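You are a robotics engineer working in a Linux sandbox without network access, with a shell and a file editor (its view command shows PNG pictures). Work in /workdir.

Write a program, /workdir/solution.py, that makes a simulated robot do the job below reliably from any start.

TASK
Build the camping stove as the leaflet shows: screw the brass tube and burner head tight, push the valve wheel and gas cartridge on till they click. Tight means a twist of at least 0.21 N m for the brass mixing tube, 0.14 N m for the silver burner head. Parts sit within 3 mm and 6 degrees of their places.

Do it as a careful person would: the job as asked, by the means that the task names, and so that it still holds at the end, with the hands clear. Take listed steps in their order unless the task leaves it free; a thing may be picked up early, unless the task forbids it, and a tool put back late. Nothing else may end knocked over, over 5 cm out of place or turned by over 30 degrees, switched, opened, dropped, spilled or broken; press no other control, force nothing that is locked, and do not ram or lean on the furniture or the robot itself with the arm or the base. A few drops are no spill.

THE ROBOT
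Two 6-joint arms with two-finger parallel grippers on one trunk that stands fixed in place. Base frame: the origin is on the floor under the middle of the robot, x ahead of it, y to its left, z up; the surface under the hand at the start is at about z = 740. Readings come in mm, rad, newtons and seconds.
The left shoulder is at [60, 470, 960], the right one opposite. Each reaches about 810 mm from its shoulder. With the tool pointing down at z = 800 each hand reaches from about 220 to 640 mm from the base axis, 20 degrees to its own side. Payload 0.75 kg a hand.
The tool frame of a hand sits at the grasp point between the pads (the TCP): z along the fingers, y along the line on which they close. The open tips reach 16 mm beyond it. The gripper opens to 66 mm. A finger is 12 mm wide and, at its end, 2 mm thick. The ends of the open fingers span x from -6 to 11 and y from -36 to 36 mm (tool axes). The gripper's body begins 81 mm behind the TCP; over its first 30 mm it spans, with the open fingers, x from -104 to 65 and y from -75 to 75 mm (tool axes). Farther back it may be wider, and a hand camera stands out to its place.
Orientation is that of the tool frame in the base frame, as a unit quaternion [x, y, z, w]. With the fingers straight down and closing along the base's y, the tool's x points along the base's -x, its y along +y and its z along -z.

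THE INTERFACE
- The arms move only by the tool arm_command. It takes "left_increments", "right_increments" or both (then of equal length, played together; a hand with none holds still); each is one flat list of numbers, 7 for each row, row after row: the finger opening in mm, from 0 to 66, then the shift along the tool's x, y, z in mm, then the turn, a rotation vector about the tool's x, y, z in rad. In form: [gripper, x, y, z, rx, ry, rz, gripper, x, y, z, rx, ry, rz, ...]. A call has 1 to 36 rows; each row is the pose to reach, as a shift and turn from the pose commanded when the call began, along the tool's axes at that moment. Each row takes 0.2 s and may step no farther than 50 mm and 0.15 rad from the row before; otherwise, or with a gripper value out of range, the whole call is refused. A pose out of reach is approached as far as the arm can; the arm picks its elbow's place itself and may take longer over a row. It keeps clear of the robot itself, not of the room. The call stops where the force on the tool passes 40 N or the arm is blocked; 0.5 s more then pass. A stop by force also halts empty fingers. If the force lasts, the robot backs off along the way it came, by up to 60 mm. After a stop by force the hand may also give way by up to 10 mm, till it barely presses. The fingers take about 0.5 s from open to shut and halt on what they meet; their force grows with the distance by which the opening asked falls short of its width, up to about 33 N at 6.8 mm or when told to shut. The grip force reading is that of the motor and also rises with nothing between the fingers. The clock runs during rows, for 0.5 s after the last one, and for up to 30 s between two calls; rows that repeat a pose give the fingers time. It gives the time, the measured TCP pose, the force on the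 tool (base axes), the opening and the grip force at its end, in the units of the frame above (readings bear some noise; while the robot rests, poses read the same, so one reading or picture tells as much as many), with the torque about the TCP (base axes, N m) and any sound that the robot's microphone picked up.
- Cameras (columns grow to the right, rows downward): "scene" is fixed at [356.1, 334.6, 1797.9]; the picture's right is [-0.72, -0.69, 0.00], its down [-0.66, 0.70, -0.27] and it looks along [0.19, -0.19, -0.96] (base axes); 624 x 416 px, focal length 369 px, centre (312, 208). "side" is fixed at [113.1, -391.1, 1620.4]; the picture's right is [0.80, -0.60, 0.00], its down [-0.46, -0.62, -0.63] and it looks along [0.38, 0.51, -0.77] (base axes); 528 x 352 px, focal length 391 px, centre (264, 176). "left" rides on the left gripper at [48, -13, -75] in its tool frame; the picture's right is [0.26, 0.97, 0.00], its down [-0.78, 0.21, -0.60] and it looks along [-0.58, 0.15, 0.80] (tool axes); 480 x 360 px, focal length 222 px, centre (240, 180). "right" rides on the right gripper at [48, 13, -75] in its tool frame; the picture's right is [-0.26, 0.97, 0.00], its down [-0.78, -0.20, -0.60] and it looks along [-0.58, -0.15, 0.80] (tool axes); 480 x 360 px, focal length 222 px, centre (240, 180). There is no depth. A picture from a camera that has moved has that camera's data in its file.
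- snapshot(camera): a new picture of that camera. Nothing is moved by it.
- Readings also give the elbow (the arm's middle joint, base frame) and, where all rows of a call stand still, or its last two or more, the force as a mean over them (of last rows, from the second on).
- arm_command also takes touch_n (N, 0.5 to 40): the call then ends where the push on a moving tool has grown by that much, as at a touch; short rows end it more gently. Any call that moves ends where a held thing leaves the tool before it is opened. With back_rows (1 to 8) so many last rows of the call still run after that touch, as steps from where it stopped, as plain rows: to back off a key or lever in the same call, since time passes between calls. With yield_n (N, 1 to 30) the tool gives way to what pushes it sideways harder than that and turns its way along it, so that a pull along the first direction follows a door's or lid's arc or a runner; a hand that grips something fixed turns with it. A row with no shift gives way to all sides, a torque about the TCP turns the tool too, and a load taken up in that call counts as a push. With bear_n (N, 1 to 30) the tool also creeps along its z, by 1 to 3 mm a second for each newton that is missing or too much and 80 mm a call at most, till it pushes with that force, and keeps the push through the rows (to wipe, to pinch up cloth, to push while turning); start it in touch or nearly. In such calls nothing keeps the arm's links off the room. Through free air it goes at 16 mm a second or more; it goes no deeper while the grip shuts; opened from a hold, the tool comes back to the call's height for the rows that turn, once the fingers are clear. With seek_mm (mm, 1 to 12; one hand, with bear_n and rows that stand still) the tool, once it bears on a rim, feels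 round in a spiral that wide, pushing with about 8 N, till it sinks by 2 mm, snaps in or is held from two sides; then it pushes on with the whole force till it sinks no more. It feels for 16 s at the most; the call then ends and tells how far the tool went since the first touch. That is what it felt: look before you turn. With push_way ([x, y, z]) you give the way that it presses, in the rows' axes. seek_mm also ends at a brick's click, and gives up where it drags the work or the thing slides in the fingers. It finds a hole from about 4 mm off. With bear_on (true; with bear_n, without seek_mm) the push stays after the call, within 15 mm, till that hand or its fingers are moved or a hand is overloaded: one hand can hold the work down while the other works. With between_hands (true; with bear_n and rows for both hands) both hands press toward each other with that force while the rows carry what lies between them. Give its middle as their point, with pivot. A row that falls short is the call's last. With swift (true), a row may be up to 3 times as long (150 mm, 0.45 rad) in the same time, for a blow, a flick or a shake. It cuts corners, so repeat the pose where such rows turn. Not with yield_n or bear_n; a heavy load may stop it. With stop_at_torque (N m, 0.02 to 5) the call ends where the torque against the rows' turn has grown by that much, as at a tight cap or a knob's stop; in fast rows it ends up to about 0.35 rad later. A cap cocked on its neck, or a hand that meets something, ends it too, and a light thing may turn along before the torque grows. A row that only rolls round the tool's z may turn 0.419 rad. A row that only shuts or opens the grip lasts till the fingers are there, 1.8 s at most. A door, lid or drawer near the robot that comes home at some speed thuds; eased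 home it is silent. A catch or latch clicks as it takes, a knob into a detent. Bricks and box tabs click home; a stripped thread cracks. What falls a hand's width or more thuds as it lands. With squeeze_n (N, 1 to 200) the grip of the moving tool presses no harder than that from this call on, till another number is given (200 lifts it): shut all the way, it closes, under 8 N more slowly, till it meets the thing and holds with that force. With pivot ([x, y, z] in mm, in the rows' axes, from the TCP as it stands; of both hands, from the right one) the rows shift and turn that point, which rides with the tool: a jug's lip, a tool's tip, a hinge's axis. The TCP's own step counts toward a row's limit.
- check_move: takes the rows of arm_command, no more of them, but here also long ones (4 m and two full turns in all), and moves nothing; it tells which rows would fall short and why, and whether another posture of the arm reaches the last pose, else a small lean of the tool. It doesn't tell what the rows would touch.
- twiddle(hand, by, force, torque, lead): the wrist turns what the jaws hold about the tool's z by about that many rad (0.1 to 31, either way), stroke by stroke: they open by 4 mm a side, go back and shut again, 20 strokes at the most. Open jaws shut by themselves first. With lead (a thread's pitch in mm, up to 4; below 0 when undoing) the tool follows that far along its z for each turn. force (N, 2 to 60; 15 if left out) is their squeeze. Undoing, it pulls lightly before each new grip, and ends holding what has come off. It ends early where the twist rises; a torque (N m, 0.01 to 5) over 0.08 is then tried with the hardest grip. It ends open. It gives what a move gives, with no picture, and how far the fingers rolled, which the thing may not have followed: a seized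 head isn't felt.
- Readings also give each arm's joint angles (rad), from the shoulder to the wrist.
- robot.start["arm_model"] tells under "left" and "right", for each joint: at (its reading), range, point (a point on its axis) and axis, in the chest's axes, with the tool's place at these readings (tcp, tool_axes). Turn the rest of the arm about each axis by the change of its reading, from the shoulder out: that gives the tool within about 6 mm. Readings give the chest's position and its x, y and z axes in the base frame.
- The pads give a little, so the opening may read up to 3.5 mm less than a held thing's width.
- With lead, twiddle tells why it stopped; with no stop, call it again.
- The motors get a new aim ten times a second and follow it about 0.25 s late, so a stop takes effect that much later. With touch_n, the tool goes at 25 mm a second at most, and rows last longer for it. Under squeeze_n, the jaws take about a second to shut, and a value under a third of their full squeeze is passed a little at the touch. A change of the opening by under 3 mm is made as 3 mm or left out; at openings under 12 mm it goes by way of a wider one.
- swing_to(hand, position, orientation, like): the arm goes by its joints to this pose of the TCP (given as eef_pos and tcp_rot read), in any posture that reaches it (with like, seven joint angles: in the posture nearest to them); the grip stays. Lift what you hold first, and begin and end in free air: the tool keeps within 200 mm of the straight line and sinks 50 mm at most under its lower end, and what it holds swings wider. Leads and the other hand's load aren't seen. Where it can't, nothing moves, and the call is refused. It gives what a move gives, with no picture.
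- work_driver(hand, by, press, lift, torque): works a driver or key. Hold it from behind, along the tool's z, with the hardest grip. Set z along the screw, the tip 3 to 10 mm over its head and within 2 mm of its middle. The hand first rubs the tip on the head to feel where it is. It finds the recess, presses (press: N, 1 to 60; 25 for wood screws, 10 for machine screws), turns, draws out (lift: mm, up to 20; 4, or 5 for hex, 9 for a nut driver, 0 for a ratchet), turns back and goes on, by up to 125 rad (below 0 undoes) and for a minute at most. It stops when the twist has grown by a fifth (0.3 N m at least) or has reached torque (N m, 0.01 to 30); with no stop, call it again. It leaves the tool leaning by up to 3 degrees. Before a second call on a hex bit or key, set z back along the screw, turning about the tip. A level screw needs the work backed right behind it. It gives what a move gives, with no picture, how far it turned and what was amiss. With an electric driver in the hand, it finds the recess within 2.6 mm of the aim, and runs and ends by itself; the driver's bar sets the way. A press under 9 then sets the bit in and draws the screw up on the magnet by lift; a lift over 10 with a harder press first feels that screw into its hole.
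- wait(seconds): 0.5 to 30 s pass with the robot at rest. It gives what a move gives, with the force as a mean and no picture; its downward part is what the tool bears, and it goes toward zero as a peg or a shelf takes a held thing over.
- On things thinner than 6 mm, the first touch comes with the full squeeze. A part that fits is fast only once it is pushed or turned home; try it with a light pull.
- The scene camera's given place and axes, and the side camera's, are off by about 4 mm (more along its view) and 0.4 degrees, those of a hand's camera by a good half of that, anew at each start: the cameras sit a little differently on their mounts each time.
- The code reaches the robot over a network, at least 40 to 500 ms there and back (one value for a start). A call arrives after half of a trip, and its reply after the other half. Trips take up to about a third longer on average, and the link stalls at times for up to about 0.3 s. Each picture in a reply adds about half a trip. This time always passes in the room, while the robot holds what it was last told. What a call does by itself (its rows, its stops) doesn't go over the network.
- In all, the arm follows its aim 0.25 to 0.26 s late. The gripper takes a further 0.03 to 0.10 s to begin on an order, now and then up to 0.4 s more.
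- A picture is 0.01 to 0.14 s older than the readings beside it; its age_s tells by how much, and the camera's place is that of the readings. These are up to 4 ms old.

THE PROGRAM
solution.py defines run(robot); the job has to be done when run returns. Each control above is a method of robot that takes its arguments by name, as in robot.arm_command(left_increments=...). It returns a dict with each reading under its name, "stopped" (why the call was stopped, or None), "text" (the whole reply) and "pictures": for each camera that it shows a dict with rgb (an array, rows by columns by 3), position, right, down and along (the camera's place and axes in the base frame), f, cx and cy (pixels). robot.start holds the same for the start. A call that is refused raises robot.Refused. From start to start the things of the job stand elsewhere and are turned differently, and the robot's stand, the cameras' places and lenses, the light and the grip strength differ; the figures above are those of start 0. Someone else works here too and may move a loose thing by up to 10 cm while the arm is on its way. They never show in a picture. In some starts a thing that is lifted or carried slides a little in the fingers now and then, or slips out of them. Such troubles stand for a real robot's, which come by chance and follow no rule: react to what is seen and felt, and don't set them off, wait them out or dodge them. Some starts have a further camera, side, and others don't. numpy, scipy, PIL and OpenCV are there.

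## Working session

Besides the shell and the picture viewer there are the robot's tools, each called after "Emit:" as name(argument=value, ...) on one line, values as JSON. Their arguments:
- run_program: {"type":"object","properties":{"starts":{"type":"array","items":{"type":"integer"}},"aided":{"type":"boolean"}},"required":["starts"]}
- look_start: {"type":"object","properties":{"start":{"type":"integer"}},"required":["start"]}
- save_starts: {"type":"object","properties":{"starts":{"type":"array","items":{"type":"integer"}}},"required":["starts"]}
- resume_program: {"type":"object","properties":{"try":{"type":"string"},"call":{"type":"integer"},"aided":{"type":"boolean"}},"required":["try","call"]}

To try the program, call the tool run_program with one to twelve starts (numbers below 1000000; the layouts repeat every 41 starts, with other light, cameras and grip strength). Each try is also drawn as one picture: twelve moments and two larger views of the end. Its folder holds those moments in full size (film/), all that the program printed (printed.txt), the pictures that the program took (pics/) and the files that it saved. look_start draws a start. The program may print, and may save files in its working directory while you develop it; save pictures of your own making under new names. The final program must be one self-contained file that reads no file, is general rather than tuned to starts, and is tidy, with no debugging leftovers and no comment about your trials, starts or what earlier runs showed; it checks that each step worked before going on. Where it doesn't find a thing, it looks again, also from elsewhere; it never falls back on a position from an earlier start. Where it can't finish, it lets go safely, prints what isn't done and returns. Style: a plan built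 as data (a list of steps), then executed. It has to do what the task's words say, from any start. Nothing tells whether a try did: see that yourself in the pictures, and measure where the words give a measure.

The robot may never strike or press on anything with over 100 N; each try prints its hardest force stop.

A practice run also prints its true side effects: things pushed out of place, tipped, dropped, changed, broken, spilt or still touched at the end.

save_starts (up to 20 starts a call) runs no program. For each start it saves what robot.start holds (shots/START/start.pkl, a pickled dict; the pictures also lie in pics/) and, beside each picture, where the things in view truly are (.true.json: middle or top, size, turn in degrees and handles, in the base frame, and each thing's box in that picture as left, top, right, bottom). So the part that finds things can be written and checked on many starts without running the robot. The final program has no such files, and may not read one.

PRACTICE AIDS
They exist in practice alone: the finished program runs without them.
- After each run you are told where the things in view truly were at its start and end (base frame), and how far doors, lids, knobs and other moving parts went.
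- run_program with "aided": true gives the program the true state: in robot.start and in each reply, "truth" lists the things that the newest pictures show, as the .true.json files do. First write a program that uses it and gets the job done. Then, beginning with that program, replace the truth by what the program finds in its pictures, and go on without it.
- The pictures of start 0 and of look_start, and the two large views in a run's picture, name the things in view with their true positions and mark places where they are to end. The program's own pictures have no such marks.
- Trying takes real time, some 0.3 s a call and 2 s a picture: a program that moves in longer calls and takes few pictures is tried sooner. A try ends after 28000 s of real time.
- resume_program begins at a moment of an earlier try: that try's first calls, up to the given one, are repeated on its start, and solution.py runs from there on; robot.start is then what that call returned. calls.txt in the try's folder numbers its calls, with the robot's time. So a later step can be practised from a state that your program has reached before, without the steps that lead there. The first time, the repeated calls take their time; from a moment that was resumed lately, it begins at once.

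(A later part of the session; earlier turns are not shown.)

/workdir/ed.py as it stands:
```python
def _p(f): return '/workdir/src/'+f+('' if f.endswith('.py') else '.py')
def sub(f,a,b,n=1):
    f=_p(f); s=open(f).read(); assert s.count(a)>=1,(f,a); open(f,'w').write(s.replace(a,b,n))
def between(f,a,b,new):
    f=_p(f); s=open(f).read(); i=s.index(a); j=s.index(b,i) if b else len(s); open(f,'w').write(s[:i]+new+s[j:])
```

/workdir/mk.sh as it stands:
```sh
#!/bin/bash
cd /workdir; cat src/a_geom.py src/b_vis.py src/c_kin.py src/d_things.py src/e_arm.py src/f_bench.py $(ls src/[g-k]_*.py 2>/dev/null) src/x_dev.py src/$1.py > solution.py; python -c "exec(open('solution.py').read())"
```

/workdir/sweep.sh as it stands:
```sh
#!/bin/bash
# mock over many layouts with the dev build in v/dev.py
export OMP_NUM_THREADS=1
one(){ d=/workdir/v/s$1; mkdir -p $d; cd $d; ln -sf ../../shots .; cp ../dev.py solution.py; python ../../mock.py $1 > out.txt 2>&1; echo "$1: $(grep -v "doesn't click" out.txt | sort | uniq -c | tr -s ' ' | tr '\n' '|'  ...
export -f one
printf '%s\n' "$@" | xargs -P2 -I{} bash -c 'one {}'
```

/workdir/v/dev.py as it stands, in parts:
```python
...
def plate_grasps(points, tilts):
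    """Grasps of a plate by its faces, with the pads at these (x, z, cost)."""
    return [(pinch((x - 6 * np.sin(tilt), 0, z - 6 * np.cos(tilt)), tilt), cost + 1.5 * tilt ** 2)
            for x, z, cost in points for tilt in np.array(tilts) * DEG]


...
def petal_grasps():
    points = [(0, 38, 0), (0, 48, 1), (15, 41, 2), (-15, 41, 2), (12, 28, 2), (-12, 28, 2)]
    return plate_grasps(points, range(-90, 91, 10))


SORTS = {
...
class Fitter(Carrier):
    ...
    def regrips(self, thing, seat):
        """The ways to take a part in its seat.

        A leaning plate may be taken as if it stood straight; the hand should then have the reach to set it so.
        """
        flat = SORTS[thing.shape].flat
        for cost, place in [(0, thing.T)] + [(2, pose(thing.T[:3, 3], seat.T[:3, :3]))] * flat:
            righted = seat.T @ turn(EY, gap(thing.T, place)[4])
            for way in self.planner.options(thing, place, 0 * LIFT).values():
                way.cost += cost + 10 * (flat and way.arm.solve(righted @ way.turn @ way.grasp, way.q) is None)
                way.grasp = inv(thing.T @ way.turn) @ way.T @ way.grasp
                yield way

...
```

```bash
cd /workdir && cat > e22.py <<'E'
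from ed import *
sub('g_grasp','''    points = [(0, 38, 0), (0, 48, 1), (15, 41, 2), (-15, 41, 2), (12, 28, 2), (-12, 28, 2)]
    return plate_grasps(points, range(-90, 91, 10))
''','''    points = [(0, 38, 0), (0, 48, 1), (15, 41, 2), (-15, 41, 2), (12, 28, 2), (-12, 28, 2)]
    last_resort = [(10, 52, 16), (-10, 52, 16)]
    return plate_grasps(points + last_resort, range(-90, 91, 10))
''')
sub('i_skill','way.cost += cost + 10 * (flat','way.cost += cost + 12 * (flat')
E
python e22.py && ./mk.sh e14 && cp solution.py v/dev.py && REDO=123456 timeout 570 ./sweep.sh 13 1 5 23; grep -h "regrip\|TROUBLE" v/s13/notes.txt v/s1/notes.txt v/s5/notes.txt v/s23/notes.txt | cut -c1-140
```

```text
13:  1 The stove is built.| 1 start 13 calls 564 pics 175 robot s 1794 cpu 119|
1:  1 The stove is built.| 1 start 1 calls 586 pics 183 robot s 1806 cpu 137|
5:  1 The stove is built.| 1 start 5 calls 585 pics 183 robot s 1802 cpu 134|
23:  1 The stove is built.| 1 start 23 calls 565 pics 178 robot s 1781 cpu 134|
[1574] regrip left 0.09 [ 0.56  0.73  1.17 -0.04  0.98  0.15]
[1590] regrip left 0.03 [ 0.47  0.64  1.31  0.07  1.15 -1.04]
[1606] regrip left 0.05 [ 0.66  0.68  1.23 -0.08  1.21  1.3 ]
[1622] regrip right 13.58 [ 0.91  1.18  0.6  -0.23  0.38 -2.52]
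[1669] regrip left 0.16 [ 0.81  0.72  1.25 -0.43  1.05  0.52]
[1702] regrip left 0.1 [ 0.71  0.46  1.7  -0.22  0.71 -0.64]
[1719] regrip left 0.03 [0.48 0.42 1.78 0.1  0.65 1.03]
[1736] regrip left 1.24 [ 0.23  0.97  0.95  0.86  1.31 -1.4 ]
[1756] regrip left 0.02 [ 0.33  0.72  1.24  0.33  1.15 -0.23]
[1517] TROUBLE the cartridge doesn't click
[1531] TROUBLE the cartridge doesn't click
[1586] regrip left 0.09 [ 0.56  0.73  1.17 -0.04  0.98  0.15]
[1602] regrip left 0.03 [ 0.47  0.64  1.31  0.07  1.15 -1.04]
[1618] regrip left 0.05 [ 0.66  0.68  1.23 -0.08  1.21  1.3 ]
[1634] regrip right 13.59 [ 0.91  1.18  0.6  -0.23  0.38 -2.52]
[1681] regrip left 0.16 [ 0.81  0.72  1.25 -0.43  1.05  0.52]
[1714] regrip left 0.1 [ 0.71  0.46  1.7  -0.22  0.71 -0.64]
[1731] regrip left 0.03 [0.48 0.42 1.78 0.1  0.65 1.03]
[1748] regrip left 1.24 [ 0.23  0.97  0.95  0.86  1.31 -1.4 ]
[1768] regrip left 0.02 [ 0.33  0.72  1.24  0.33  1.16 -0.23]
[1486] TROUBLE the cartridge doesn't click
[1500] TROUBLE the cartridge doesn't click
[1513] TROUBLE the cartridge doesn't click
[1526] TROUBLE the cartridge doesn't click
[1583] regrip left 0.09 [ 0.56  0.73  1.17 -0.04  0.98  0.15]
[1599] regrip left 0.03 [ 0.47  0.64  1.31  0.07  1.15 -1.04]
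[1615] regrip left 0.05 [ 0.66  0.68  1.23 -0.08  1.21  1.3 ]
[1631] regrip right 13.55 [ 0.91  1.18  0.6  -0.23  0.38 -2.52]
[1677] regrip left 0.16 [ 0.81  0.72  1.25 -0.43  1.05  0.52]
[1711] regrip left 0.1 [ 0.71  0.46  1.7  -0.22  0.71 -0.64]
[1727] regrip left 0.03 [0.48 0.42 1.78 0.1  0.65 1.03]
[1745] regrip left 1.24 [ 0.23  0.97  0.95  0.86  1.31 -1.4 ]
[1764] regrip left 0.02 [ 0.33  0.72  1.24  0.33  1.15 -0.23]
[1562] regrip left 0.09 [ 0.56  0.73  1.17 -0.04  0.98  0.15]
[1578] regrip left 0.03 [ 0.47  0.64  1.31  0.07  1.15 -1.04]
[1594] regrip left 0.05 [ 0.66  0.68  1.23 -0.08  1.21  1.3 ]
[1610] regrip right 13.57 [ 0.91  1.18  0.6  -0.23  0.38 -2.52]
[1656] regrip left 0.16 [ 0.81  0.72  1.25 -0.43  1.05  0.52]
[1690] regrip left 0.1 [ 0.71  0.46  1.7  -0.22  0.71 -0.64]
[1706] regrip left 0.03 [0.48 0.42 1.78 0.1  0.65 1.03]
[1723] regrip left 1.24 [ 0.23  0.97  0.95  0.86  1.31 -1.4 ]
[1743] regrip left 0.02 [ 0.33  0.72  1.24  0.33  1.15 -0.23]
```

```bash
cd /workdir && rm -rf old/src21 && cp -r src old/src21 && ./mk.sh e14
```

```text
(no output)
```

Emit:
run_program(starts=[874,915,903,907,925,930,911,921,910,940,896,890])

```text
start 874: the program ran to its end; ended at 2649 s after 1078 calls; force stops 0; side effects: none; picture: runs/060_start874/film.png
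truly, at the start (base frame, mm): black slotted dish middle [545.0, -223.0, 763.0], turned 14.0 degrees; steel pot arm middle [474.0, 489.0, 789.0], turned 0.0 degrees; steel pot arm middle [474.0, 439.0, 789.0], turned 0.0 degrees; steel pot arm middle [474.0, 389.0, 789.0], turned 0.0 degrees; gold wind petal middle [608.0, 524.0, 784.0], turned 0.0 degrees; gold wind petal middle [608.0, 484.0, 784.0], turned 0.0 degrees; gold wind petal middle [608.0, 444.0, 784.0], turned 0.0 degrees; gold wind petal middle [608.0, 404.0, 784.0], turned 0.0 degrees; gold wind petal middle [608.0, 364.0, 784.0], turned 0.0 degrees; gold wind petal middle [608.0, 324.0, 784.0], turned 0.0 degrees; brass mixing tube middle [499.0, 8.0, 772.0], turned -108.0 degrees; silver burner head middle [591.0, 41.0, 762.0], turned 178.0 degrees; black valve wheel middle [545.0, -77.0, 763.0], turned -97.0 degrees; blue gas cartridge middle [673.0, -33.0, 787.0], turned -180.0 degrees; orange stove body middle [558.0, 166.0, 786.0], turned -90.0 degrees; stove board middle [558.0, 140.0, 753.0], turned -90.0 degrees
truly, at the end (base frame, mm): black slotted dish middle [514.0, 186.0, 801.0], turned 35.0 degrees; steel pot arm middle [474.0, 156.0, 831.0], turned -145.0 degrees; steel pot arm middle [510.0, 235.0, 831.0], turned 95.0 degrees; steel pot arm middle [559.0, 165.0, 831.0], turned -25.0 degrees; gold wind petal middle [540.0, 241.0, 825.0], turned -25.0 degrees; gold wind petal middle [575.0, 190.0, 825.0], turned -85.0 degrees; gold wind petal middle [480.0, 236.0, 825.0], turned 35.0 degrees; gold wind petal middle [454.0, 181.0, 825.0], turned -85.0 degrees; gold wind petal middle [488.0, 131.0, 825.0], turned -25.0 degrees; gold wind petal middle [549.0, 136.0, 825.0], turned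 35.0 degrees; brass mixing tube middle [514.0, 186.0, 823.0], turned -113.0 degrees; silver burner head middle [514.0, 186.0, 838.0], turned 172.0 degrees; black valve wheel middle [521.0, 92.0, 816.0], turned -94.0 degrees; blue gas cartridge middle [530.0, -19.0, 788.0], turned -176.0 degrees; green hiking shorts middle [629.0, -543.0, 773.0], its own corners (two of the hem, then the upper outer ends) [[581.0, -533.0, 741.0], [587.0, -650.0, 741.0], [696.0, -664.0, 745.0], [722.0, -515.0, 743.0]], the middle of its top edge [650.0, -619.0, 741.0], 19% lying open
Trying again: the petal 5 doesn't go into its seat.
The stove is built.

start 915: the program ran to its end; ended at 2625 s after 1069 calls; force stops 0; side effects: none; picture: runs/060_start915/film.png
truly, at the start (base frame, mm): black slotted dish middle [545.0, -223.0, 763.0], turned 14.0 degrees; steel pot arm middle [473.0, 489.0, 789.0], turned 0.0 degrees; steel pot arm middle [473.0, 439.0, 789.0], turned 0.0 degrees; steel pot arm middle [473.0, 389.0, 789.0], turned 0.0 degrees; gold wind petal middle [608.0, 524.0, 784.0], turned 0.0 degrees; gold wind petal middle [608.0, 484.0, 784.0], turned 0.0 degrees; gold wind petal middle [608.0, 444.0, 784.0], turned 0.0 degrees; gold wind petal middle [608.0, 404.0, 784.0], turned 0.0 degrees; gold wind petal middle [608.0, 364.0, 784.0], turned 0.0 degrees; gold wind petal middle [608.0, 324.0, 784.0], turned 0.0 degrees; brass mixing tube middle [499.0, 8.0, 772.0], turned -108.0 degrees; silver burner head middle [591.0, 41.0, 762.0], turned 178.0 degrees; black valve wheel middle [545.0, -77.0, 763.0], turned -97.0 degrees; blue gas cartridge middle [673.0, -33.0, 787.0], turned -180.0 degrees; stove board middle [558.0, 140.0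, 753.0], turned -90.0 degrees; orange stove body middle [558.0, 167.0, 786.0], turned -90.0 degrees
truly, at the end (base frame, mm): black slotted dish middle [515.0, 187.0, 801.0], turned 35.0 degrees; steel pot arm middle [474.0, 160.0, 831.0], turned -145.0 degrees; steel pot arm middle [511.0, 236.0, 831.0], turned 95.0 degrees; steel pot arm middle [560.0, 166.0, 831.0], turned -25.0 degrees; gold wind petal middle [541.0, 242.0, 825.0], turned -25.0 degrees; gold wind petal middle [576.0, 192.0, 825.0], turned -85.0 degrees; gold wind petal middle [480.0, 236.0, 825.0], turned 35.0 degrees; gold wind petal middle [455.0, 182.0, 825.0], turned -85.0 degrees; gold wind petal middle [490.0, 132.0, 825.0], turned -25.0 degrees; gold wind petal middle [550.0, 137.0, 825.0], turned -145.0 degrees; brass mixing tube middle [515.0, 187.0, 823.0], turned -92.0 degrees; silver burner head middle [515.0, 187.0, 838.0], turned 173.0 degrees; black valve wheel middle [523.0, 93.0, 816.0], turned -35.0 degrees; blue gas cartridge middle [533.0, -18.0, 788.0], turned -175.0 degrees; green hiking shorts middle [629.0, -542.0, 773.0], its own corners (two of the hem, then the upper outer ends) [[581.0, -532.0, 741.0], [587.0, -649.0, 741.0], [696.0, -664.0, 745.0], [722.0, -515.0, 743.0]], the middle of its top edge [651.0, -619.0, 741.0], 19% lying open
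Trying again: the petal 1 doesn't go into its seat.
Trying again: the petal 2 doesn't go into its seat.
Trying again: the cartridge doesn't sit right.
The stove is built.

start 903: the program ran to its end; ended at 2510 s after 1006 calls; force stops 0; side effects: none; picture: runs/060_start903/film.png
truly, at the start (base frame, mm): black slotted dish middle [454.0, -247.0, 763.0], turned 103.0 degrees; steel pot arm middle [474.0, 489.0, 789.0], turned 0.0 degrees; steel pot arm middle [474.0, 439.0, 789.0], turned 0.0 degrees; steel pot arm middle [474.0, 389.0, 789.0], turned 0.0 degrees; gold wind petal middle [608.0, 524.0, 784.0], turned 0.0 degrees; gold wind petal middle [608.0, 484.0, 784.0], turned 0.0 degrees; gold wind petal middle [608.0, 444.0, 784.0], turned 0.0 degrees; gold wind petal middle [608.0, 404.0, 784.0], turned 0.0 degrees; gold wind petal middle [608.0, 364.0, 784.0], turned 0.0 degrees; gold wind petal middle [608.0, 324.0, 784.0], turned 0.0 degrees; brass mixing tube middle [400.0, -40.0, 772.0], turned -145.0 degrees; silver burner head middle [516.0, -91.0, 762.0], turned 102.0 degrees; black valve wheel middle [576.0, -31.0, 763.0], turned 126.0 degrees; blue gas cartridge middle [673.0, -33.0, 787.0], turned -180.0 degrees; stove board middle [558.0, 140.0, 753.0], turned -90.0 degrees; orange stove body middle [558.0, 166.0, 786.0], turned -90.0 degrees
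truly, at the end (base frame, mm): black slotted dish middle [514.0, 188.0, 801.0], turned 34.0 degrees; steel pot arm middle [475.0, 159.0, 831.0], turned -146.0 degrees; steel pot arm middle [510.0, 238.0, 831.0], turned 95.0 degrees; steel pot arm middle [558.0, 167.0, 831.0], turned -25.0 degrees; gold wind petal middle [540.0, 243.0, 825.0], turned -26.0 degrees; gold wind petal middle [575.0, 193.0, 825.0], turned -86.0 degrees; gold wind petal middle [479.0, 238.0, 825.0], turned 34.0 degrees; gold wind petal middle [453.0, 183.0, 825.0], turned -86.0 degrees; gold wind petal middle [488.0, 133.0, 825.0], turned -26.0 degrees; gold wind petal middle [549.0, 138.0, 825.0], turned -146.0 degrees; brass mixing tube middle [515.0, 188.0, 823.0], turned -135.0 degrees; silver burner head middle [515.0, 188.0, 838.0], turned 148.0 degrees; black valve wheel middle [522.0, 94.0, 816.0], turned 174.0 degrees; blue gas cartridge middle [533.0, -17.0, 788.0], turned -174.0 degrees; green hiking shorts middle [629.0, -543.0, 773.0], its own corners (two of the hem, then the upper outer ends) [[581.0, -533.0, 741.0], [587.0, -650.0, 741.0], [696.0, -664.0, 745.0], [722.0, -515.0, 743.0]], the middle of its top edge [650.0, -619.0, 741.0], 19% lying open
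The stove is built.

start 907: the program ran to its end; ended at 2599 s after 1017 calls; force stops 0; side effects: none; picture: runs/060_start907/film.png
truly, at the start (base frame, mm): black slotted dish middle [553.0, -306.0, 762.0], turned -139.0 degrees; steel pot arm middle [474.0, 489.0, 789.0], turned 0.0 degrees; steel pot arm middle [474.0, 439.0, 789.0], turned 0.0 degrees; steel pot arm middle [474.0, 389.0, 789.0], turned 0.0 degrees; gold wind petal middle [608.0, 524.0, 784.0], turned 0.0 degrees; gold wind petal middle [608.0, 484.0, 784.0], turned 0.0 degrees; gold wind petal middle [608.0, 444.0, 784.0], turned 0.0 degrees; gold wind petal middle [608.0, 404.0, 784.0], turned 0.0 degrees; gold wind petal middle [608.0, 364.0, 784.0], turned 0.0 degrees; gold wind petal middle [608.0, 324.0, 784.0], turned 0.0 degrees; brass mixing tube middle [438.0, 83.0, 772.0], turned -144.0 degrees; silver burner head middle [496.0, 34.0, 762.0], turned -88.0 degrees; black valve wheel middle [585.0, -26.0, 763.0], turned -179.0 degrees; blue gas cartridge middle [673.0, -33.0, 787.0], turned -180.0 degrees; orange stove body middle [558.0, 167.0, 786.0], turned -90.0 degrees; stove board middle [558.0, 140.0, 753.0], turned -90.0 degrees
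truly, at the end (base frame, mm): black slotted dish middle [514.0, 186.0, 801.0], turned -85.0 degrees; steel pot arm middle [473.0, 158.0, 831.0], turned -145.0 degrees; steel pot arm middle [510.0, 235.0, 831.0], turned 95.0 degrees; steel pot arm middle [559.0, 165.0, 831.0], turned -25.0 degrees; gold wind petal middle [540.0, 241.0, 825.0], turned -25.0 degrees; gold wind petal middle [575.0, 191.0, 825.0], turned -85.0 degrees; gold wind petal middle [479.0, 236.0, 825.0], turned 35.0 degrees; gold wind petal middle [453.0, 182.0, 825.0], turned -85.0 degrees; gold wind petal middle [488.0, 132.0, 825.0], turned -25.0 degrees; gold wind petal middle [549.0, 136.0, 825.0], turned -145.0 degrees; brass mixing tube middle [514.0, 186.0, 823.0], turned -126.0 degrees; silver burner head middle [514.0, 186.0, 838.0], turned -82.0 degrees; black valve wheel middle [522.0, 92.0, 816.0], turned -161.0 degrees; blue gas cartridge middle [535.0, -20.0, 788.0], turned -173.0 degrees; green hiking shorts middle [629.0, -543.0, 773.0], its own corners (two of the hem, then the upper outer ends) [[581.0, -533.0, 741.0], [587.0, -650.0, 741.0], [696.0, -664.0, 745.0], [722.0, -515.0, 743.0]], the middle of its top edge [650.0, -619.0, 741.0], 19% lying open
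Trying again: the stove had stuck aslant in its nest.
Trying again: the petal 5 doesn't go into its seat.
The stove is built.

start 925: the program ran to its end; ended at 2851 s after 1079 calls; force stops 2, the hardest at 40 N; side effects: none; picture: runs/060_start925/film.png
truly, at the start (base frame, mm): black slotted dish middle [605.0, -282.0, 763.0], turned -47.0 degrees; steel pot arm middle [473.0, 489.0, 789.0], turned 0.0 degrees; steel pot arm middle [473.0, 439.0, 789.0], turned 0.0 degrees; steel pot arm middle [473.0, 389.0, 789.0], turned 0.0 degrees; gold wind petal middle [608.0, 524.0, 784.0], turned 0.0 degrees; gold wind petal middle [608.0, 484.0, 784.0], turned 0.0 degrees; gold wind petal middle [608.0, 444.0, 784.0], turned 0.0 degrees; gold wind petal middle [608.0, 404.0, 784.0], turned 0.0 degrees; gold wind petal middle [608.0, 364.0, 784.0], turned 0.0 degrees; gold wind petal middle [608.0, 324.0, 784.0], turned 0.0 degrees; brass mixing tube middle [398.0, 70.0, 772.0], turned 178.0 degrees; silver burner head middle [491.0, -72.0, 762.0], turned 100.0 degrees; black valve wheel middle [506.0, -19.0, 763.0], turned -101.0 degrees; blue gas cartridge middle [673.0, -33.0, 787.0], turned -180.0 degrees; stove board middle [558.0, 140.0, 753.0], turned -90.0 degrees; orange stove body middle [558.0, 167.0, 786.0], turned -90.0 degrees
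truly, at the end (base frame, mm): black slotted dish middle [514.0, 186.0, 801.0], turned 35.0 degrees; steel pot arm middle [474.0, 158.0, 831.0], turned -144.0 degrees; steel pot arm middle [510.0, 236.0, 831.0], turned 95.0 degrees; steel pot arm middle [559.0, 165.0, 831.0], turned -26.0 degrees; gold wind petal middle [540.0, 242.0, 825.0], turned -25.0 degrees; gold wind petal middle [575.0, 192.0, 825.0], turned -85.0 degrees; gold wind petal middle [479.0, 236.0, 825.0], turned 35.0 degrees; gold wind petal middle [454.0, 181.0, 825.0], turned -85.0 degrees; gold wind petal middle [489.0, 131.0, 825.0], turned -25.0 degrees; gold wind petal middle [549.0, 137.0, 825.0], turned 35.0 degrees; brass mixing tube middle [514.0, 186.0, 823.0], turned -157.0 degrees; silver burner head middle [514.0, 186.0, 838.0], turned 103.0 degrees; black valve wheel middle [522.0, 93.0, 816.0], turned -114.0 degrees; blue gas cartridge middle [533.0, -19.0, 788.0], turned -174.0 degrees; green hiking shorts middle [629.0, -542.0, 773.0], its own corners (two of the hem, then the upper outer ends) [[581.0, -532.0, 741.0], [587.0, -649.0, 741.0], [696.0, -664.0, 745.0], [722.0, -515.0, 743.0]], the middle of its top edge [651.0, -619.0, 741.0], 19% lying open
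Trying again: the petal 3 has slid in the fingers.
The stove is built.

start 930: the program ran to its end; ended at 2378 s after 887 calls; force stops 0; side effects: none; picture: runs/060_start930/film.png
truly, at the start (base frame, mm): black slotted dish middle [498.0, -357.0, 763.0], turned 23.0 degrees; steel pot arm middle [374.0, 389.0, 789.0], turned 0.0 degrees; steel pot arm middle [374.0, 339.0, 789.0], turned 0.0 degrees; steel pot arm middle [374.0, 289.0, 789.0], turned 0.0 degrees; gold wind petal middle [508.0, 424.0, 784.0], turned 0.0 degrees; gold wind petal middle [508.0, 384.0, 784.0], turned 0.0 degrees; gold wind petal middle [508.0, 344.0, 784.0], turned 0.0 degrees; gold wind petal middle [508.0, 304.0, 784.0], turned 0.0 degrees; gold wind petal middle [508.0, 264.0, 784.0], turned 0.0 degrees; gold wind petal middle [508.0, 224.0, 784.0], turned 0.0 degrees; brass mixing tube middle [298.0, 2.0, 772.0], turned 68.0 degrees; silver burner head middle [356.0, 71.0, 762.0], turned -131.0 degrees; black valve wheel middle [488.0, -198.0, 763.0], turned -78.0 degrees; blue gas cartridge middle [573.0, -133.0, 787.0], turned -180.0 degrees; orange stove body middle [458.0, 66.0, 786.0], turned -90.0 degrees; stove board middle [458.0, 40.0, 753.0], turned -90.0 degrees
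truly, at the end (base frame, mm): black slotted dish middle [459.0, 100.0, 801.0], turned 150.0 degrees; steel pot arm middle [415.0, 77.0, 831.0], turned -150.0 degrees; steel pot arm middle [459.0, 149.0, 831.0], turned 90.0 degrees; steel pot arm middle [501.0, 75.0, 831.0], turned -29.0 degrees; gold wind petal middle [489.0, 153.0, 825.0], turned -30.0 degrees; gold wind petal middle [520.0, 101.0, 825.0], turned -90.0 degrees; gold wind petal middle [428.0, 153.0, 825.0], turned -150.0 degrees; gold wind petal middle [398.0, 99.0, 825.0], turned -90.0 degrees; gold wind petal middle [429.0, 47.0, 825.0], turned -30.0 degrees; gold wind petal middle [489.0, 48.0, 825.0], turned -150.0 degrees; brass mixing tube middle [459.0, 100.0, 823.0], turned 81.0 degrees; silver burner head middle [459.0, 100.0, 838.0], turned -156.0 degrees; black valve wheel middle [458.0, 6.0, 816.0], turned -66.0 degrees; blue gas cartridge middle [458.0, -106.0, 788.0], turned 113.0 degrees; green hiking shorts middle [529.0, -643.0, 773.0], its own corners (two of the hem, then the upper outer ends) [[481.0, -633.0, 741.0], [487.0, -750.0, 741.0], [596.0, -764.0, 745.0], [622.0, -615.0, 743.0]], the middle of its top edge [550.0, -719.0, 741.0], 19% lying open
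Trying again: the stove had stuck aslant in its nest.
Trying again: the petal 6 doesn't go into its seat.
The stove is built.

start 911: the program ran to its end; ended at 2639 s after 1079 calls; force stops 0; side effects: none; picture: runs/060_start911/film.png
truly, at the start (base frame, mm): black slotted dish middle [520.0, -360.0, 763.0], turned 167.0 degrees; steel pot arm middle [474.0, 389.0, 789.0], turned 0.0 degrees; steel pot arm middle [474.0, 339.0, 789.0], turned 0.0 degrees; steel pot arm middle [474.0, 289.0, 789.0], turned 0.0 degrees; gold wind petal middle [608.0, 424.0, 784.0], turned 0.0 degrees; gold wind petal middle [608.0, 384.0, 784.0], turned 0.0 degrees; gold wind petal middle [608.0, 344.0, 784.0], turned 0.0 degrees; gold wind petal middle [608.0, 304.0, 784.0], turned 0.0 degrees; gold wind petal middle [608.0, 264.0, 784.0], turned 0.0 degrees; gold wind petal middle [608.0, 224.0, 784.0], turned 0.0 degrees; brass mixing tube middle [584.0, -153.0, 772.0], turned -55.0 degrees; silver burner head middle [411.0, -197.0, 762.0], turned -136.0 degrees; black valve wheel middle [448.0, 24.0, 763.0], turned 88.0 degrees; blue gas cartridge middle [673.0, -133.0, 787.0], turned -180.0 degrees; orange stove body middle [558.0, 66.0, 786.0], turned -90.0 degrees; stove board middle [558.0, 40.0, 753.0], turned -90.0 degrees
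truly, at the end (base frame, mm): black slotted dish middle [514.0, 88.0, 801.0], turned -85.0 degrees; steel pot arm middle [473.0, 60.0, 831.0], turned -146.0 degrees; steel pot arm middle [510.0, 137.0, 831.0], turned 95.0 degrees; steel pot arm middle [559.0, 66.0, 831.0], turned -25.0 degrees; gold wind petal middle [540.0, 143.0, 825.0], turned -25.0 degrees; gold wind petal middle [575.0, 92.0, 825.0], turned -85.0 degrees; gold wind petal middle [480.0, 138.0, 825.0], turned 35.0 degrees; gold wind petal middle [454.0, 83.0, 825.0], turned -85.0 degrees; gold wind petal middle [488.0, 33.0, 825.0], turned -25.0 degrees; gold wind petal middle [548.0, 38.0, 825.0], turned -145.0 degrees; brass mixing tube middle [514.0, 88.0, 823.0], turned -21.0 degrees; silver burner head middle [514.0, 88.0, 838.0], turned -117.0 degrees; black valve wheel middle [522.0, -6.0, 816.0], turned 91.0 degrees; blue gas cartridge middle [532.0, -118.0, 788.0], turned -174.0 degrees
Trying again: the pot arm 2 doesn't go into its seat.
Trying again: the petal 2 doesn't go into its seat.
The stove is built.

start 921: the program ran to its end; ended at 2853 s after 1050 calls; force stops 0; side effects: none; picture: runs/060_start921/film.png
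truly, at the start (base frame, mm): black slotted dish middle [324.0, -411.0, 763.0], turned -68.0 degrees; steel pot arm middle [373.0, 289.0, 789.0], turned 0.0 degrees; steel pot arm middle [373.0, 239.0, 789.0], turned 0.0 degrees; steel pot arm middle [373.0, 189.0, 789.0], turned 0.0 degrees; gold wind petal middle [508.0, 324.0, 784.0], turned 0.0 degrees; gold wind petal middle [508.0, 284.0, 784.0], turned 0.0 degrees; gold wind petal middle [508.0, 244.0, 784.0], turned 0.0 degrees; gold wind petal middle [508.0, 204.0, 784.0], turned 0.0 degrees; gold wind petal middle [508.0, 164.0, 784.0], turned 0.0 degrees; gold wind petal middle [508.0, 124.0, 784.0], turned 0.0 degrees; brass mixing tube middle [351.0, -112.0, 772.0], turned -78.0 degrees; silver burner head middle [369.0, -290.0, 762.0], turned 90.0 degrees; black valve wheel middle [439.0, -256.0, 763.0], turned -155.0 degrees; blue gas cartridge middle [573.0, -233.0, 787.0], turned -180.0 degrees; orange stove body middle [458.0, -33.0, 786.0], turned -90.0 degrees; stove board middle [458.0, -60.0, 753.0], turned -90.0 degrees
truly, at the end (base frame, mm): black slotted dish middle [459.0, 0.0, 801.0], turned 150.0 degrees; steel pot arm middle [416.0, -25.0, 831.0], turned -150.0 degrees; steel pot arm middle [457.0, 49.0, 831.0], turned 90.0 degrees; steel pot arm middle [501.0, -25.0, 831.0], turned -30.0 degrees; gold wind petal middle [489.0, 52.0, 825.0], turned -30.0 degrees; gold wind petal middle [520.0, 0.0, 825.0], turned -90.0 degrees; gold wind petal middle [429.0, 53.0, 825.0], turned -150.0 degrees; gold wind petal middle [398.0, 0.0, 825.0], turned -90.0 degrees; gold wind petal middle [428.0, -52.0, 825.0], turned -30.0 degrees; gold wind petal middle [489.0, -53.0, 825.0],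 turned -150.0 degrees; brass mixing tube middle [459.0, 0.0, 823.0], turned -136.0 degrees; silver burner head middle [459.0, 0.0, 838.0], turned 49.0 degrees; black valve wheel middle [458.0, -94.0, 816.0], turned -109.0 degrees; blue gas cartridge middle [458.0, -205.0, 788.0], turned 91.0 degrees; green hiking shorts middle [529.0, -742.0, 773.0], its own corners (two of the hem, then the upper outer ends) [[482.0, -732.0, 741.0], [487.0, -849.0, 741.0], [596.0, -864.0, 745.0], [622.0, -715.0, 743.0]], the middle of its top edge [551.0, -819.0, 741.0], 19% lying open
Trying again: the pot arm 1 doesn't go into its seat.
The stove is built.

start 910: the program ran to its end; ended at 2981 s after 1135 calls; force stops 0; side effects: none; picture: runs/060_start910/film.png
truly, at the start (base frame, mm): black slotted dish middle [476.0, -485.0, 763.0], turned 84.0 degrees; steel pot arm middle [424.0, 289.0, 789.0], turned 0.0 degrees; steel pot arm middle [424.0, 239.0, 789.0], turned 0.0 degrees; steel pot arm middle [424.0, 189.0, 789.0], turned 0.0 degrees; gold wind petal middle [558.0, 324.0, 784.0], turned 0.0 degrees; gold wind petal middle [558.0, 284.0, 784.0], turned 0.0 degrees; gold wind petal middle [558.0, 244.0, 784.0], turned 0.0 degrees; gold wind petal middle [558.0, 204.0, 784.0], turned 0.0 degrees; gold wind petal middle [558.0, 164.0, 784.0], turned 0.0 degrees; gold wind petal middle [558.0, 124.0, 784.0], turned 0.0 degrees; brass mixing tube middle [377.0, -6.0, 772.0], turned 68.0 degrees; silver burner head middle [408.0, -83.0, 762.0], turned -163.0 degrees; black valve wheel middle [520.0, -167.0, 763.0], turned -139.0 degrees; blue gas cartridge middle [623.0, -233.0, 787.0], turned -180.0 degrees; orange stove body middle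 [508.0, -34.0, 786.0], turned -90.0 degrees; stove board middle [508.0, -60.0, 753.0], turned -90.0 degrees
truly, at the end (base frame, mm): black slotted dish middle [464.0, -11.0, 801.0], turned 35.0 degrees; steel pot arm middle [353.0, 10.0, 756.0], turned 104.0 degrees; steel pot arm middle [459.0, 42.0, 830.0], turned 95.0 degrees; steel pot arm middle [508.0, -32.0, 831.0], turned -25.0 degrees; gold wind petal middle [485.0, 315.0, 784.0], turned 5.0 degrees; gold wind petal middle [489.0, 275.0, 784.0], turned 5.0 degrees; gold wind petal middle [492.0, 236.0, 784.0], turned 5.0 degrees; gold wind petal middle [496.0, 196.0, 784.0], turned 5.0 degrees; gold wind petal middle [499.0, 156.0, 784.0], turned 5.0 degrees; gold wind petal middle [503.0, 116.0, 784.0], turned 5.0 degrees; brass mixing tube middle [464.0, -10.0, 823.0], turned 41.0 degrees; silver burner head middle [464.0, -10.0, 838.0], turned 151.0 degrees; black valve wheel middle [472.0, -104.0, 816.0], turned -135.0 degrees; blue gas cartridge middle [598.0, -233.0, 788.0], turned 5.0 degrees
Trying again: the pot arm 3 doesn't go into its seat.
Trying again: the pot arm 3 doesn't go into its seat.
Trying again: the pot arm 3 doesn't go into its seat.
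Trying again: the pot arm 3 doesn't go into its seat.
Trying again: no hand can bring the pot arm 3 to its place.
Trying again: no hand can bring the pot arm 3 to its place.
Stopping: no hand can bring the pot arm 3 to its place.
Not done: pot arm 3, petal 1, petal 2, petal 3, petal 4, petal 5, petal 6, cartridge, the last check.

start 940: the program ran to its end; ended at 2519 s after 994 calls; force stops 0; side effects: none; picture: runs/060_start940/film.png
truly, at the start (base frame, mm): black slotted dish middle [381.0, -322.0, 763.0], turned -71.0 degrees; steel pot arm middle [374.0, 439.0, 789.0], turned 0.0 degrees; steel pot arm middle [374.0, 389.0, 789.0], turned 0.0 degrees; steel pot arm middle [374.0, 339.0, 789.0], turned 0.0 degrees; gold wind petal middle [508.0, 474.0, 784.0], turned 0.0 degrees; gold wind petal middle [508.0, 434.0, 784.0], turned 0.0 degrees; gold wind petal middle [508.0, 394.0, 784.0], turned 0.0 degrees; gold wind petal middle [508.0, 354.0, 784.0], turned 0.0 degrees; gold wind petal middle [508.0, 314.0, 784.0], turned 0.0 degrees; gold wind petal middle [508.0, 274.0, 784.0], turned 0.0 degrees; brass mixing tube middle [298.0, -142.0, 772.0], turned 103.0 degrees; silver burner head middle [325.0, -66.0, 762.0], turned 89.0 degrees; black valve wheel middle [355.0, -12.0, 763.0], turned 75.0 degrees; blue gas cartridge middle [573.0, -83.0, 787.0], turned -180.0 degrees; orange stove body middle [458.0, 116.0, 786.0], turned -90.0 degrees; stove board middle [458.0, 90.0, 753.0], turned -90.0 degrees
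truly, at the end (base frame, mm): black slotted dish middle [459.0, 150.0, 801.0], turned 30.0 degrees; steel pot arm middle [416.0, 125.0, 831.0], turned -150.0 degrees; steel pot arm middle [458.0, 199.0, 831.0], turned 91.0 degrees; steel pot arm middle [502.0, 125.0, 831.0], turned -30.0 degrees; gold wind petal middle [489.0, 203.0, 825.0], turned -30.0 degrees; gold wind petal middle [520.0, 150.0, 825.0], turned -90.0 degrees; gold wind petal middle [428.0, 202.0, 825.0], turned 30.0 degrees; gold wind petal middle [398.0, 149.0, 825.0], turned -90.0 degrees; gold wind petal middle [429.0, 97.0, 825.0], turned -29.0 degrees; gold wind petal middle [490.0, 97.0, 825.0], turned -149.0 degrees; brass mixing tube middle [459.0, 150.0, 823.0], turned 85.0 degrees; silver burner head middle [459.0, 150.0, 838.0], turned 109.0 degrees; black valve wheel middle [458.0, 56.0, 816.0], turned 58.0 degrees; blue gas cartridge middle [457.0, -56.0, 788.0], turned 162.0 degrees; green hiking shorts middle [529.0, -593.0, 773.0], its own corners (two of the hem, then the upper outer ends) [[481.0, -583.0, 741.0], [487.0, -700.0, 741.0], [596.0, -714.0, 745.0], [622.0, -565.0, 743.0]], the middle of its top edge [550.0, -669.0, 741.0], 19% lying open
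Trying again: the stove had stuck aslant in its nest.
Trying again: the petal 5 doesn't go into its seat.
The stove is built.

start 896: the program ran to its end; ended at 2434 s after 946 calls; force stops 0; side effects: none; picture: runs/060_start896/film.png
truly, at the start (base frame, mm): black slotted dish middle [460.0, -266.0, 763.0], turned -95.0 degrees; steel pot arm middle [374.0, 439.0, 789.0], turned 0.0 degrees; steel pot arm middle [374.0, 389.0, 789.0], turned 0.0 degrees; steel pot arm middle [374.0, 339.0, 789.0], turned 0.0 degrees; gold wind petal middle [508.0, 474.0, 784.0], turned 0.0 degrees; gold wind petal middle [508.0, 434.0, 784.0], turned 0.0 degrees; gold wind petal middle [508.0, 394.0, 784.0], turned 0.0 degrees; gold wind petal middle [508.0, 354.0, 784.0], turned 0.0 degrees; gold wind petal middle [508.0, 314.0, 784.0], turned 0.0 degrees; gold wind petal middle [508.0, 274.0, 784.0], turned 0.0 degrees; brass mixing tube middle [454.0, -44.0, 772.0], turned 29.0 degrees; silver burner head middle [555.0, 55.0, 762.0], turned 44.0 degrees; black valve wheel middle [365.0, -62.0, 763.0], turned 73.0 degrees; blue gas cartridge middle [573.0, -83.0, 787.0], turned -180.0 degrees; orange stove body middle [458.0, 116.0, 786.0], turned -90.0 degrees; stove board middle [458.0, 90.0, 753.0], turned -90.0 degrees
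truly, at the end (base frame, mm): black slotted dish middle [458.0, 151.0, 801.0], turned 30.0 degrees; steel pot arm middle [415.0, 126.0, 831.0], turned -150.0 degrees; steel pot arm middle [459.0, 200.0, 831.0], turned 90.0 degrees; steel pot arm middle [501.0, 126.0, 831.0], turned -32.0 degrees; gold wind petal middle [488.0, 203.0, 825.0], turned -30.0 degrees; gold wind petal middle [519.0, 150.0, 825.0], turned -90.0 degrees; gold wind petal middle [428.0, 203.0, 825.0], turned 30.0 degrees; gold wind petal middle [397.0, 151.0, 825.0], turned -90.0 degrees; gold wind petal middle [427.0, 98.0, 825.0], turned -30.0 degrees; gold wind petal middle [488.0, 98.0, 825.0], turned -150.0 degrees; brass mixing tube middle [459.0, 150.0, 823.0], turned 6.0 degrees; silver burner head middle [459.0, 150.0, 838.0], turned 127.0 degrees; black valve wheel middle [458.0, 56.0, 816.0], turned 87.0 degrees; blue gas cartridge middle [458.0, -55.0, 788.0], turned 4.0 degrees; green hiking shorts middle [529.0, -593.0, 773.0], its own corners (two of the hem, then the upper outer ends) [[481.0, -583.0, 741.0], [487.0, -700.0, 741.0], [596.0, -714.0, 745.0], [622.0, -565.0, 743.0]], the middle of its top edge [550.0, -669.0, 741.0], 19% lying open
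Trying again: the dish slipped out of the right hand.
Trying again: the stove had stuck aslant in its nest.
Trying again: the petal 1 doesn't go into its seat.
Trying again: the petal 6 has slid in the fingers.
The stove is built.

start 890: the program ran to its end; ended at 2348 s after 832 calls; force stops 0; side effects: none; picture: runs/060_start890/film.png
truly, at the start (base frame, mm): black slotted dish middle [416.0, -229.0, 763.0], turned 58.0 degrees; steel pot arm middle [374.0, 489.0, 789.0], turned 0.0 degrees; steel pot arm middle [374.0, 439.0, 789.0], turned 0.0 degrees; steel pot arm middle [374.0, 389.0, 789.0], turned 0.0 degrees; gold wind petal middle [508.0, 524.0, 784.0], turned 0.0 degrees; gold wind petal middle [508.0, 484.0, 784.0], turned 0.0 degrees; gold wind petal middle [508.0, 444.0, 784.0], turned 0.0 degrees; gold wind petal middle [508.0, 404.0, 784.0], turned 0.0 degrees; gold wind petal middle [508.0, 364.0, 784.0], turned 0.0 degrees; gold wind petal middle [508.0, 324.0, 784.0], turned 0.0 degrees; brass mixing tube middle [499.0, -41.0, 772.0], turned -32.0 degrees; silver burner head middle [350.0, 42.0, 762.0], turned -69.0 degrees; black valve wheel middle [402.0, -27.0, 763.0], turned -180.0 degrees; blue gas cartridge middle [573.0, -33.0, 787.0], turned -180.0 degrees; stove board middle [458.0, 140.0, 753.0], turned -90.0 degrees; orange stove body middle [458.0, 166.0, 786.0], turned -90.0 degrees
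truly, at the end (base frame, mm): black slotted dish middle [458.0, 200.0, 801.0], turned 150.0 degrees; steel pot arm middle [415.0, 177.0, 831.0], turned -150.0 degrees; steel pot arm middle [458.0, 249.0, 831.0], turned 91.0 degrees; steel pot arm middle [502.0, 175.0, 831.0], turned -31.0 degrees; gold wind petal middle [489.0, 252.0, 825.0], turned -30.0 degrees; gold wind petal middle [519.0, 200.0, 825.0], turned -90.0 degrees; gold wind petal middle [428.0, 252.0, 825.0], turned 30.0 degrees; gold wind petal middle [398.0, 200.0, 825.0], turned -90.0 degrees; gold wind petal middle [429.0, 147.0, 825.0], turned -30.0 degrees; gold wind petal middle [489.0, 147.0, 825.0], turned 30.0 degrees; brass mixing tube middle [459.0, 200.0, 823.0], turned -15.0 degrees; silver burner head middle [459.0, 200.0, 838.0], turned -69.0 degrees; black valve wheel middle [458.0, 106.0, 816.0], turned -166.0 degrees; blue gas cartridge middle [457.0, -6.0, 788.0], turned 177.0 degrees; green hiking shorts middle [529.0, -543.0, 773.0], its own corners (two of the hem, then the upper outer ends) [[481.0, -533.0, 741.0], [487.0, -650.0, 741.0], [596.0, -664.0, 745.0], [622.0, -515.0, 743.0]], the middle of its top edge [550.0, -619.0, 741.0], 19% lying open; orange stove body middle [458.0, 166.0, 786.0], turned -90.0 degrees
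Trying again: the stove had stuck aslant in its nest.
Trying again: the petal 3 doesn't go into its seat.
The stove is built.
```

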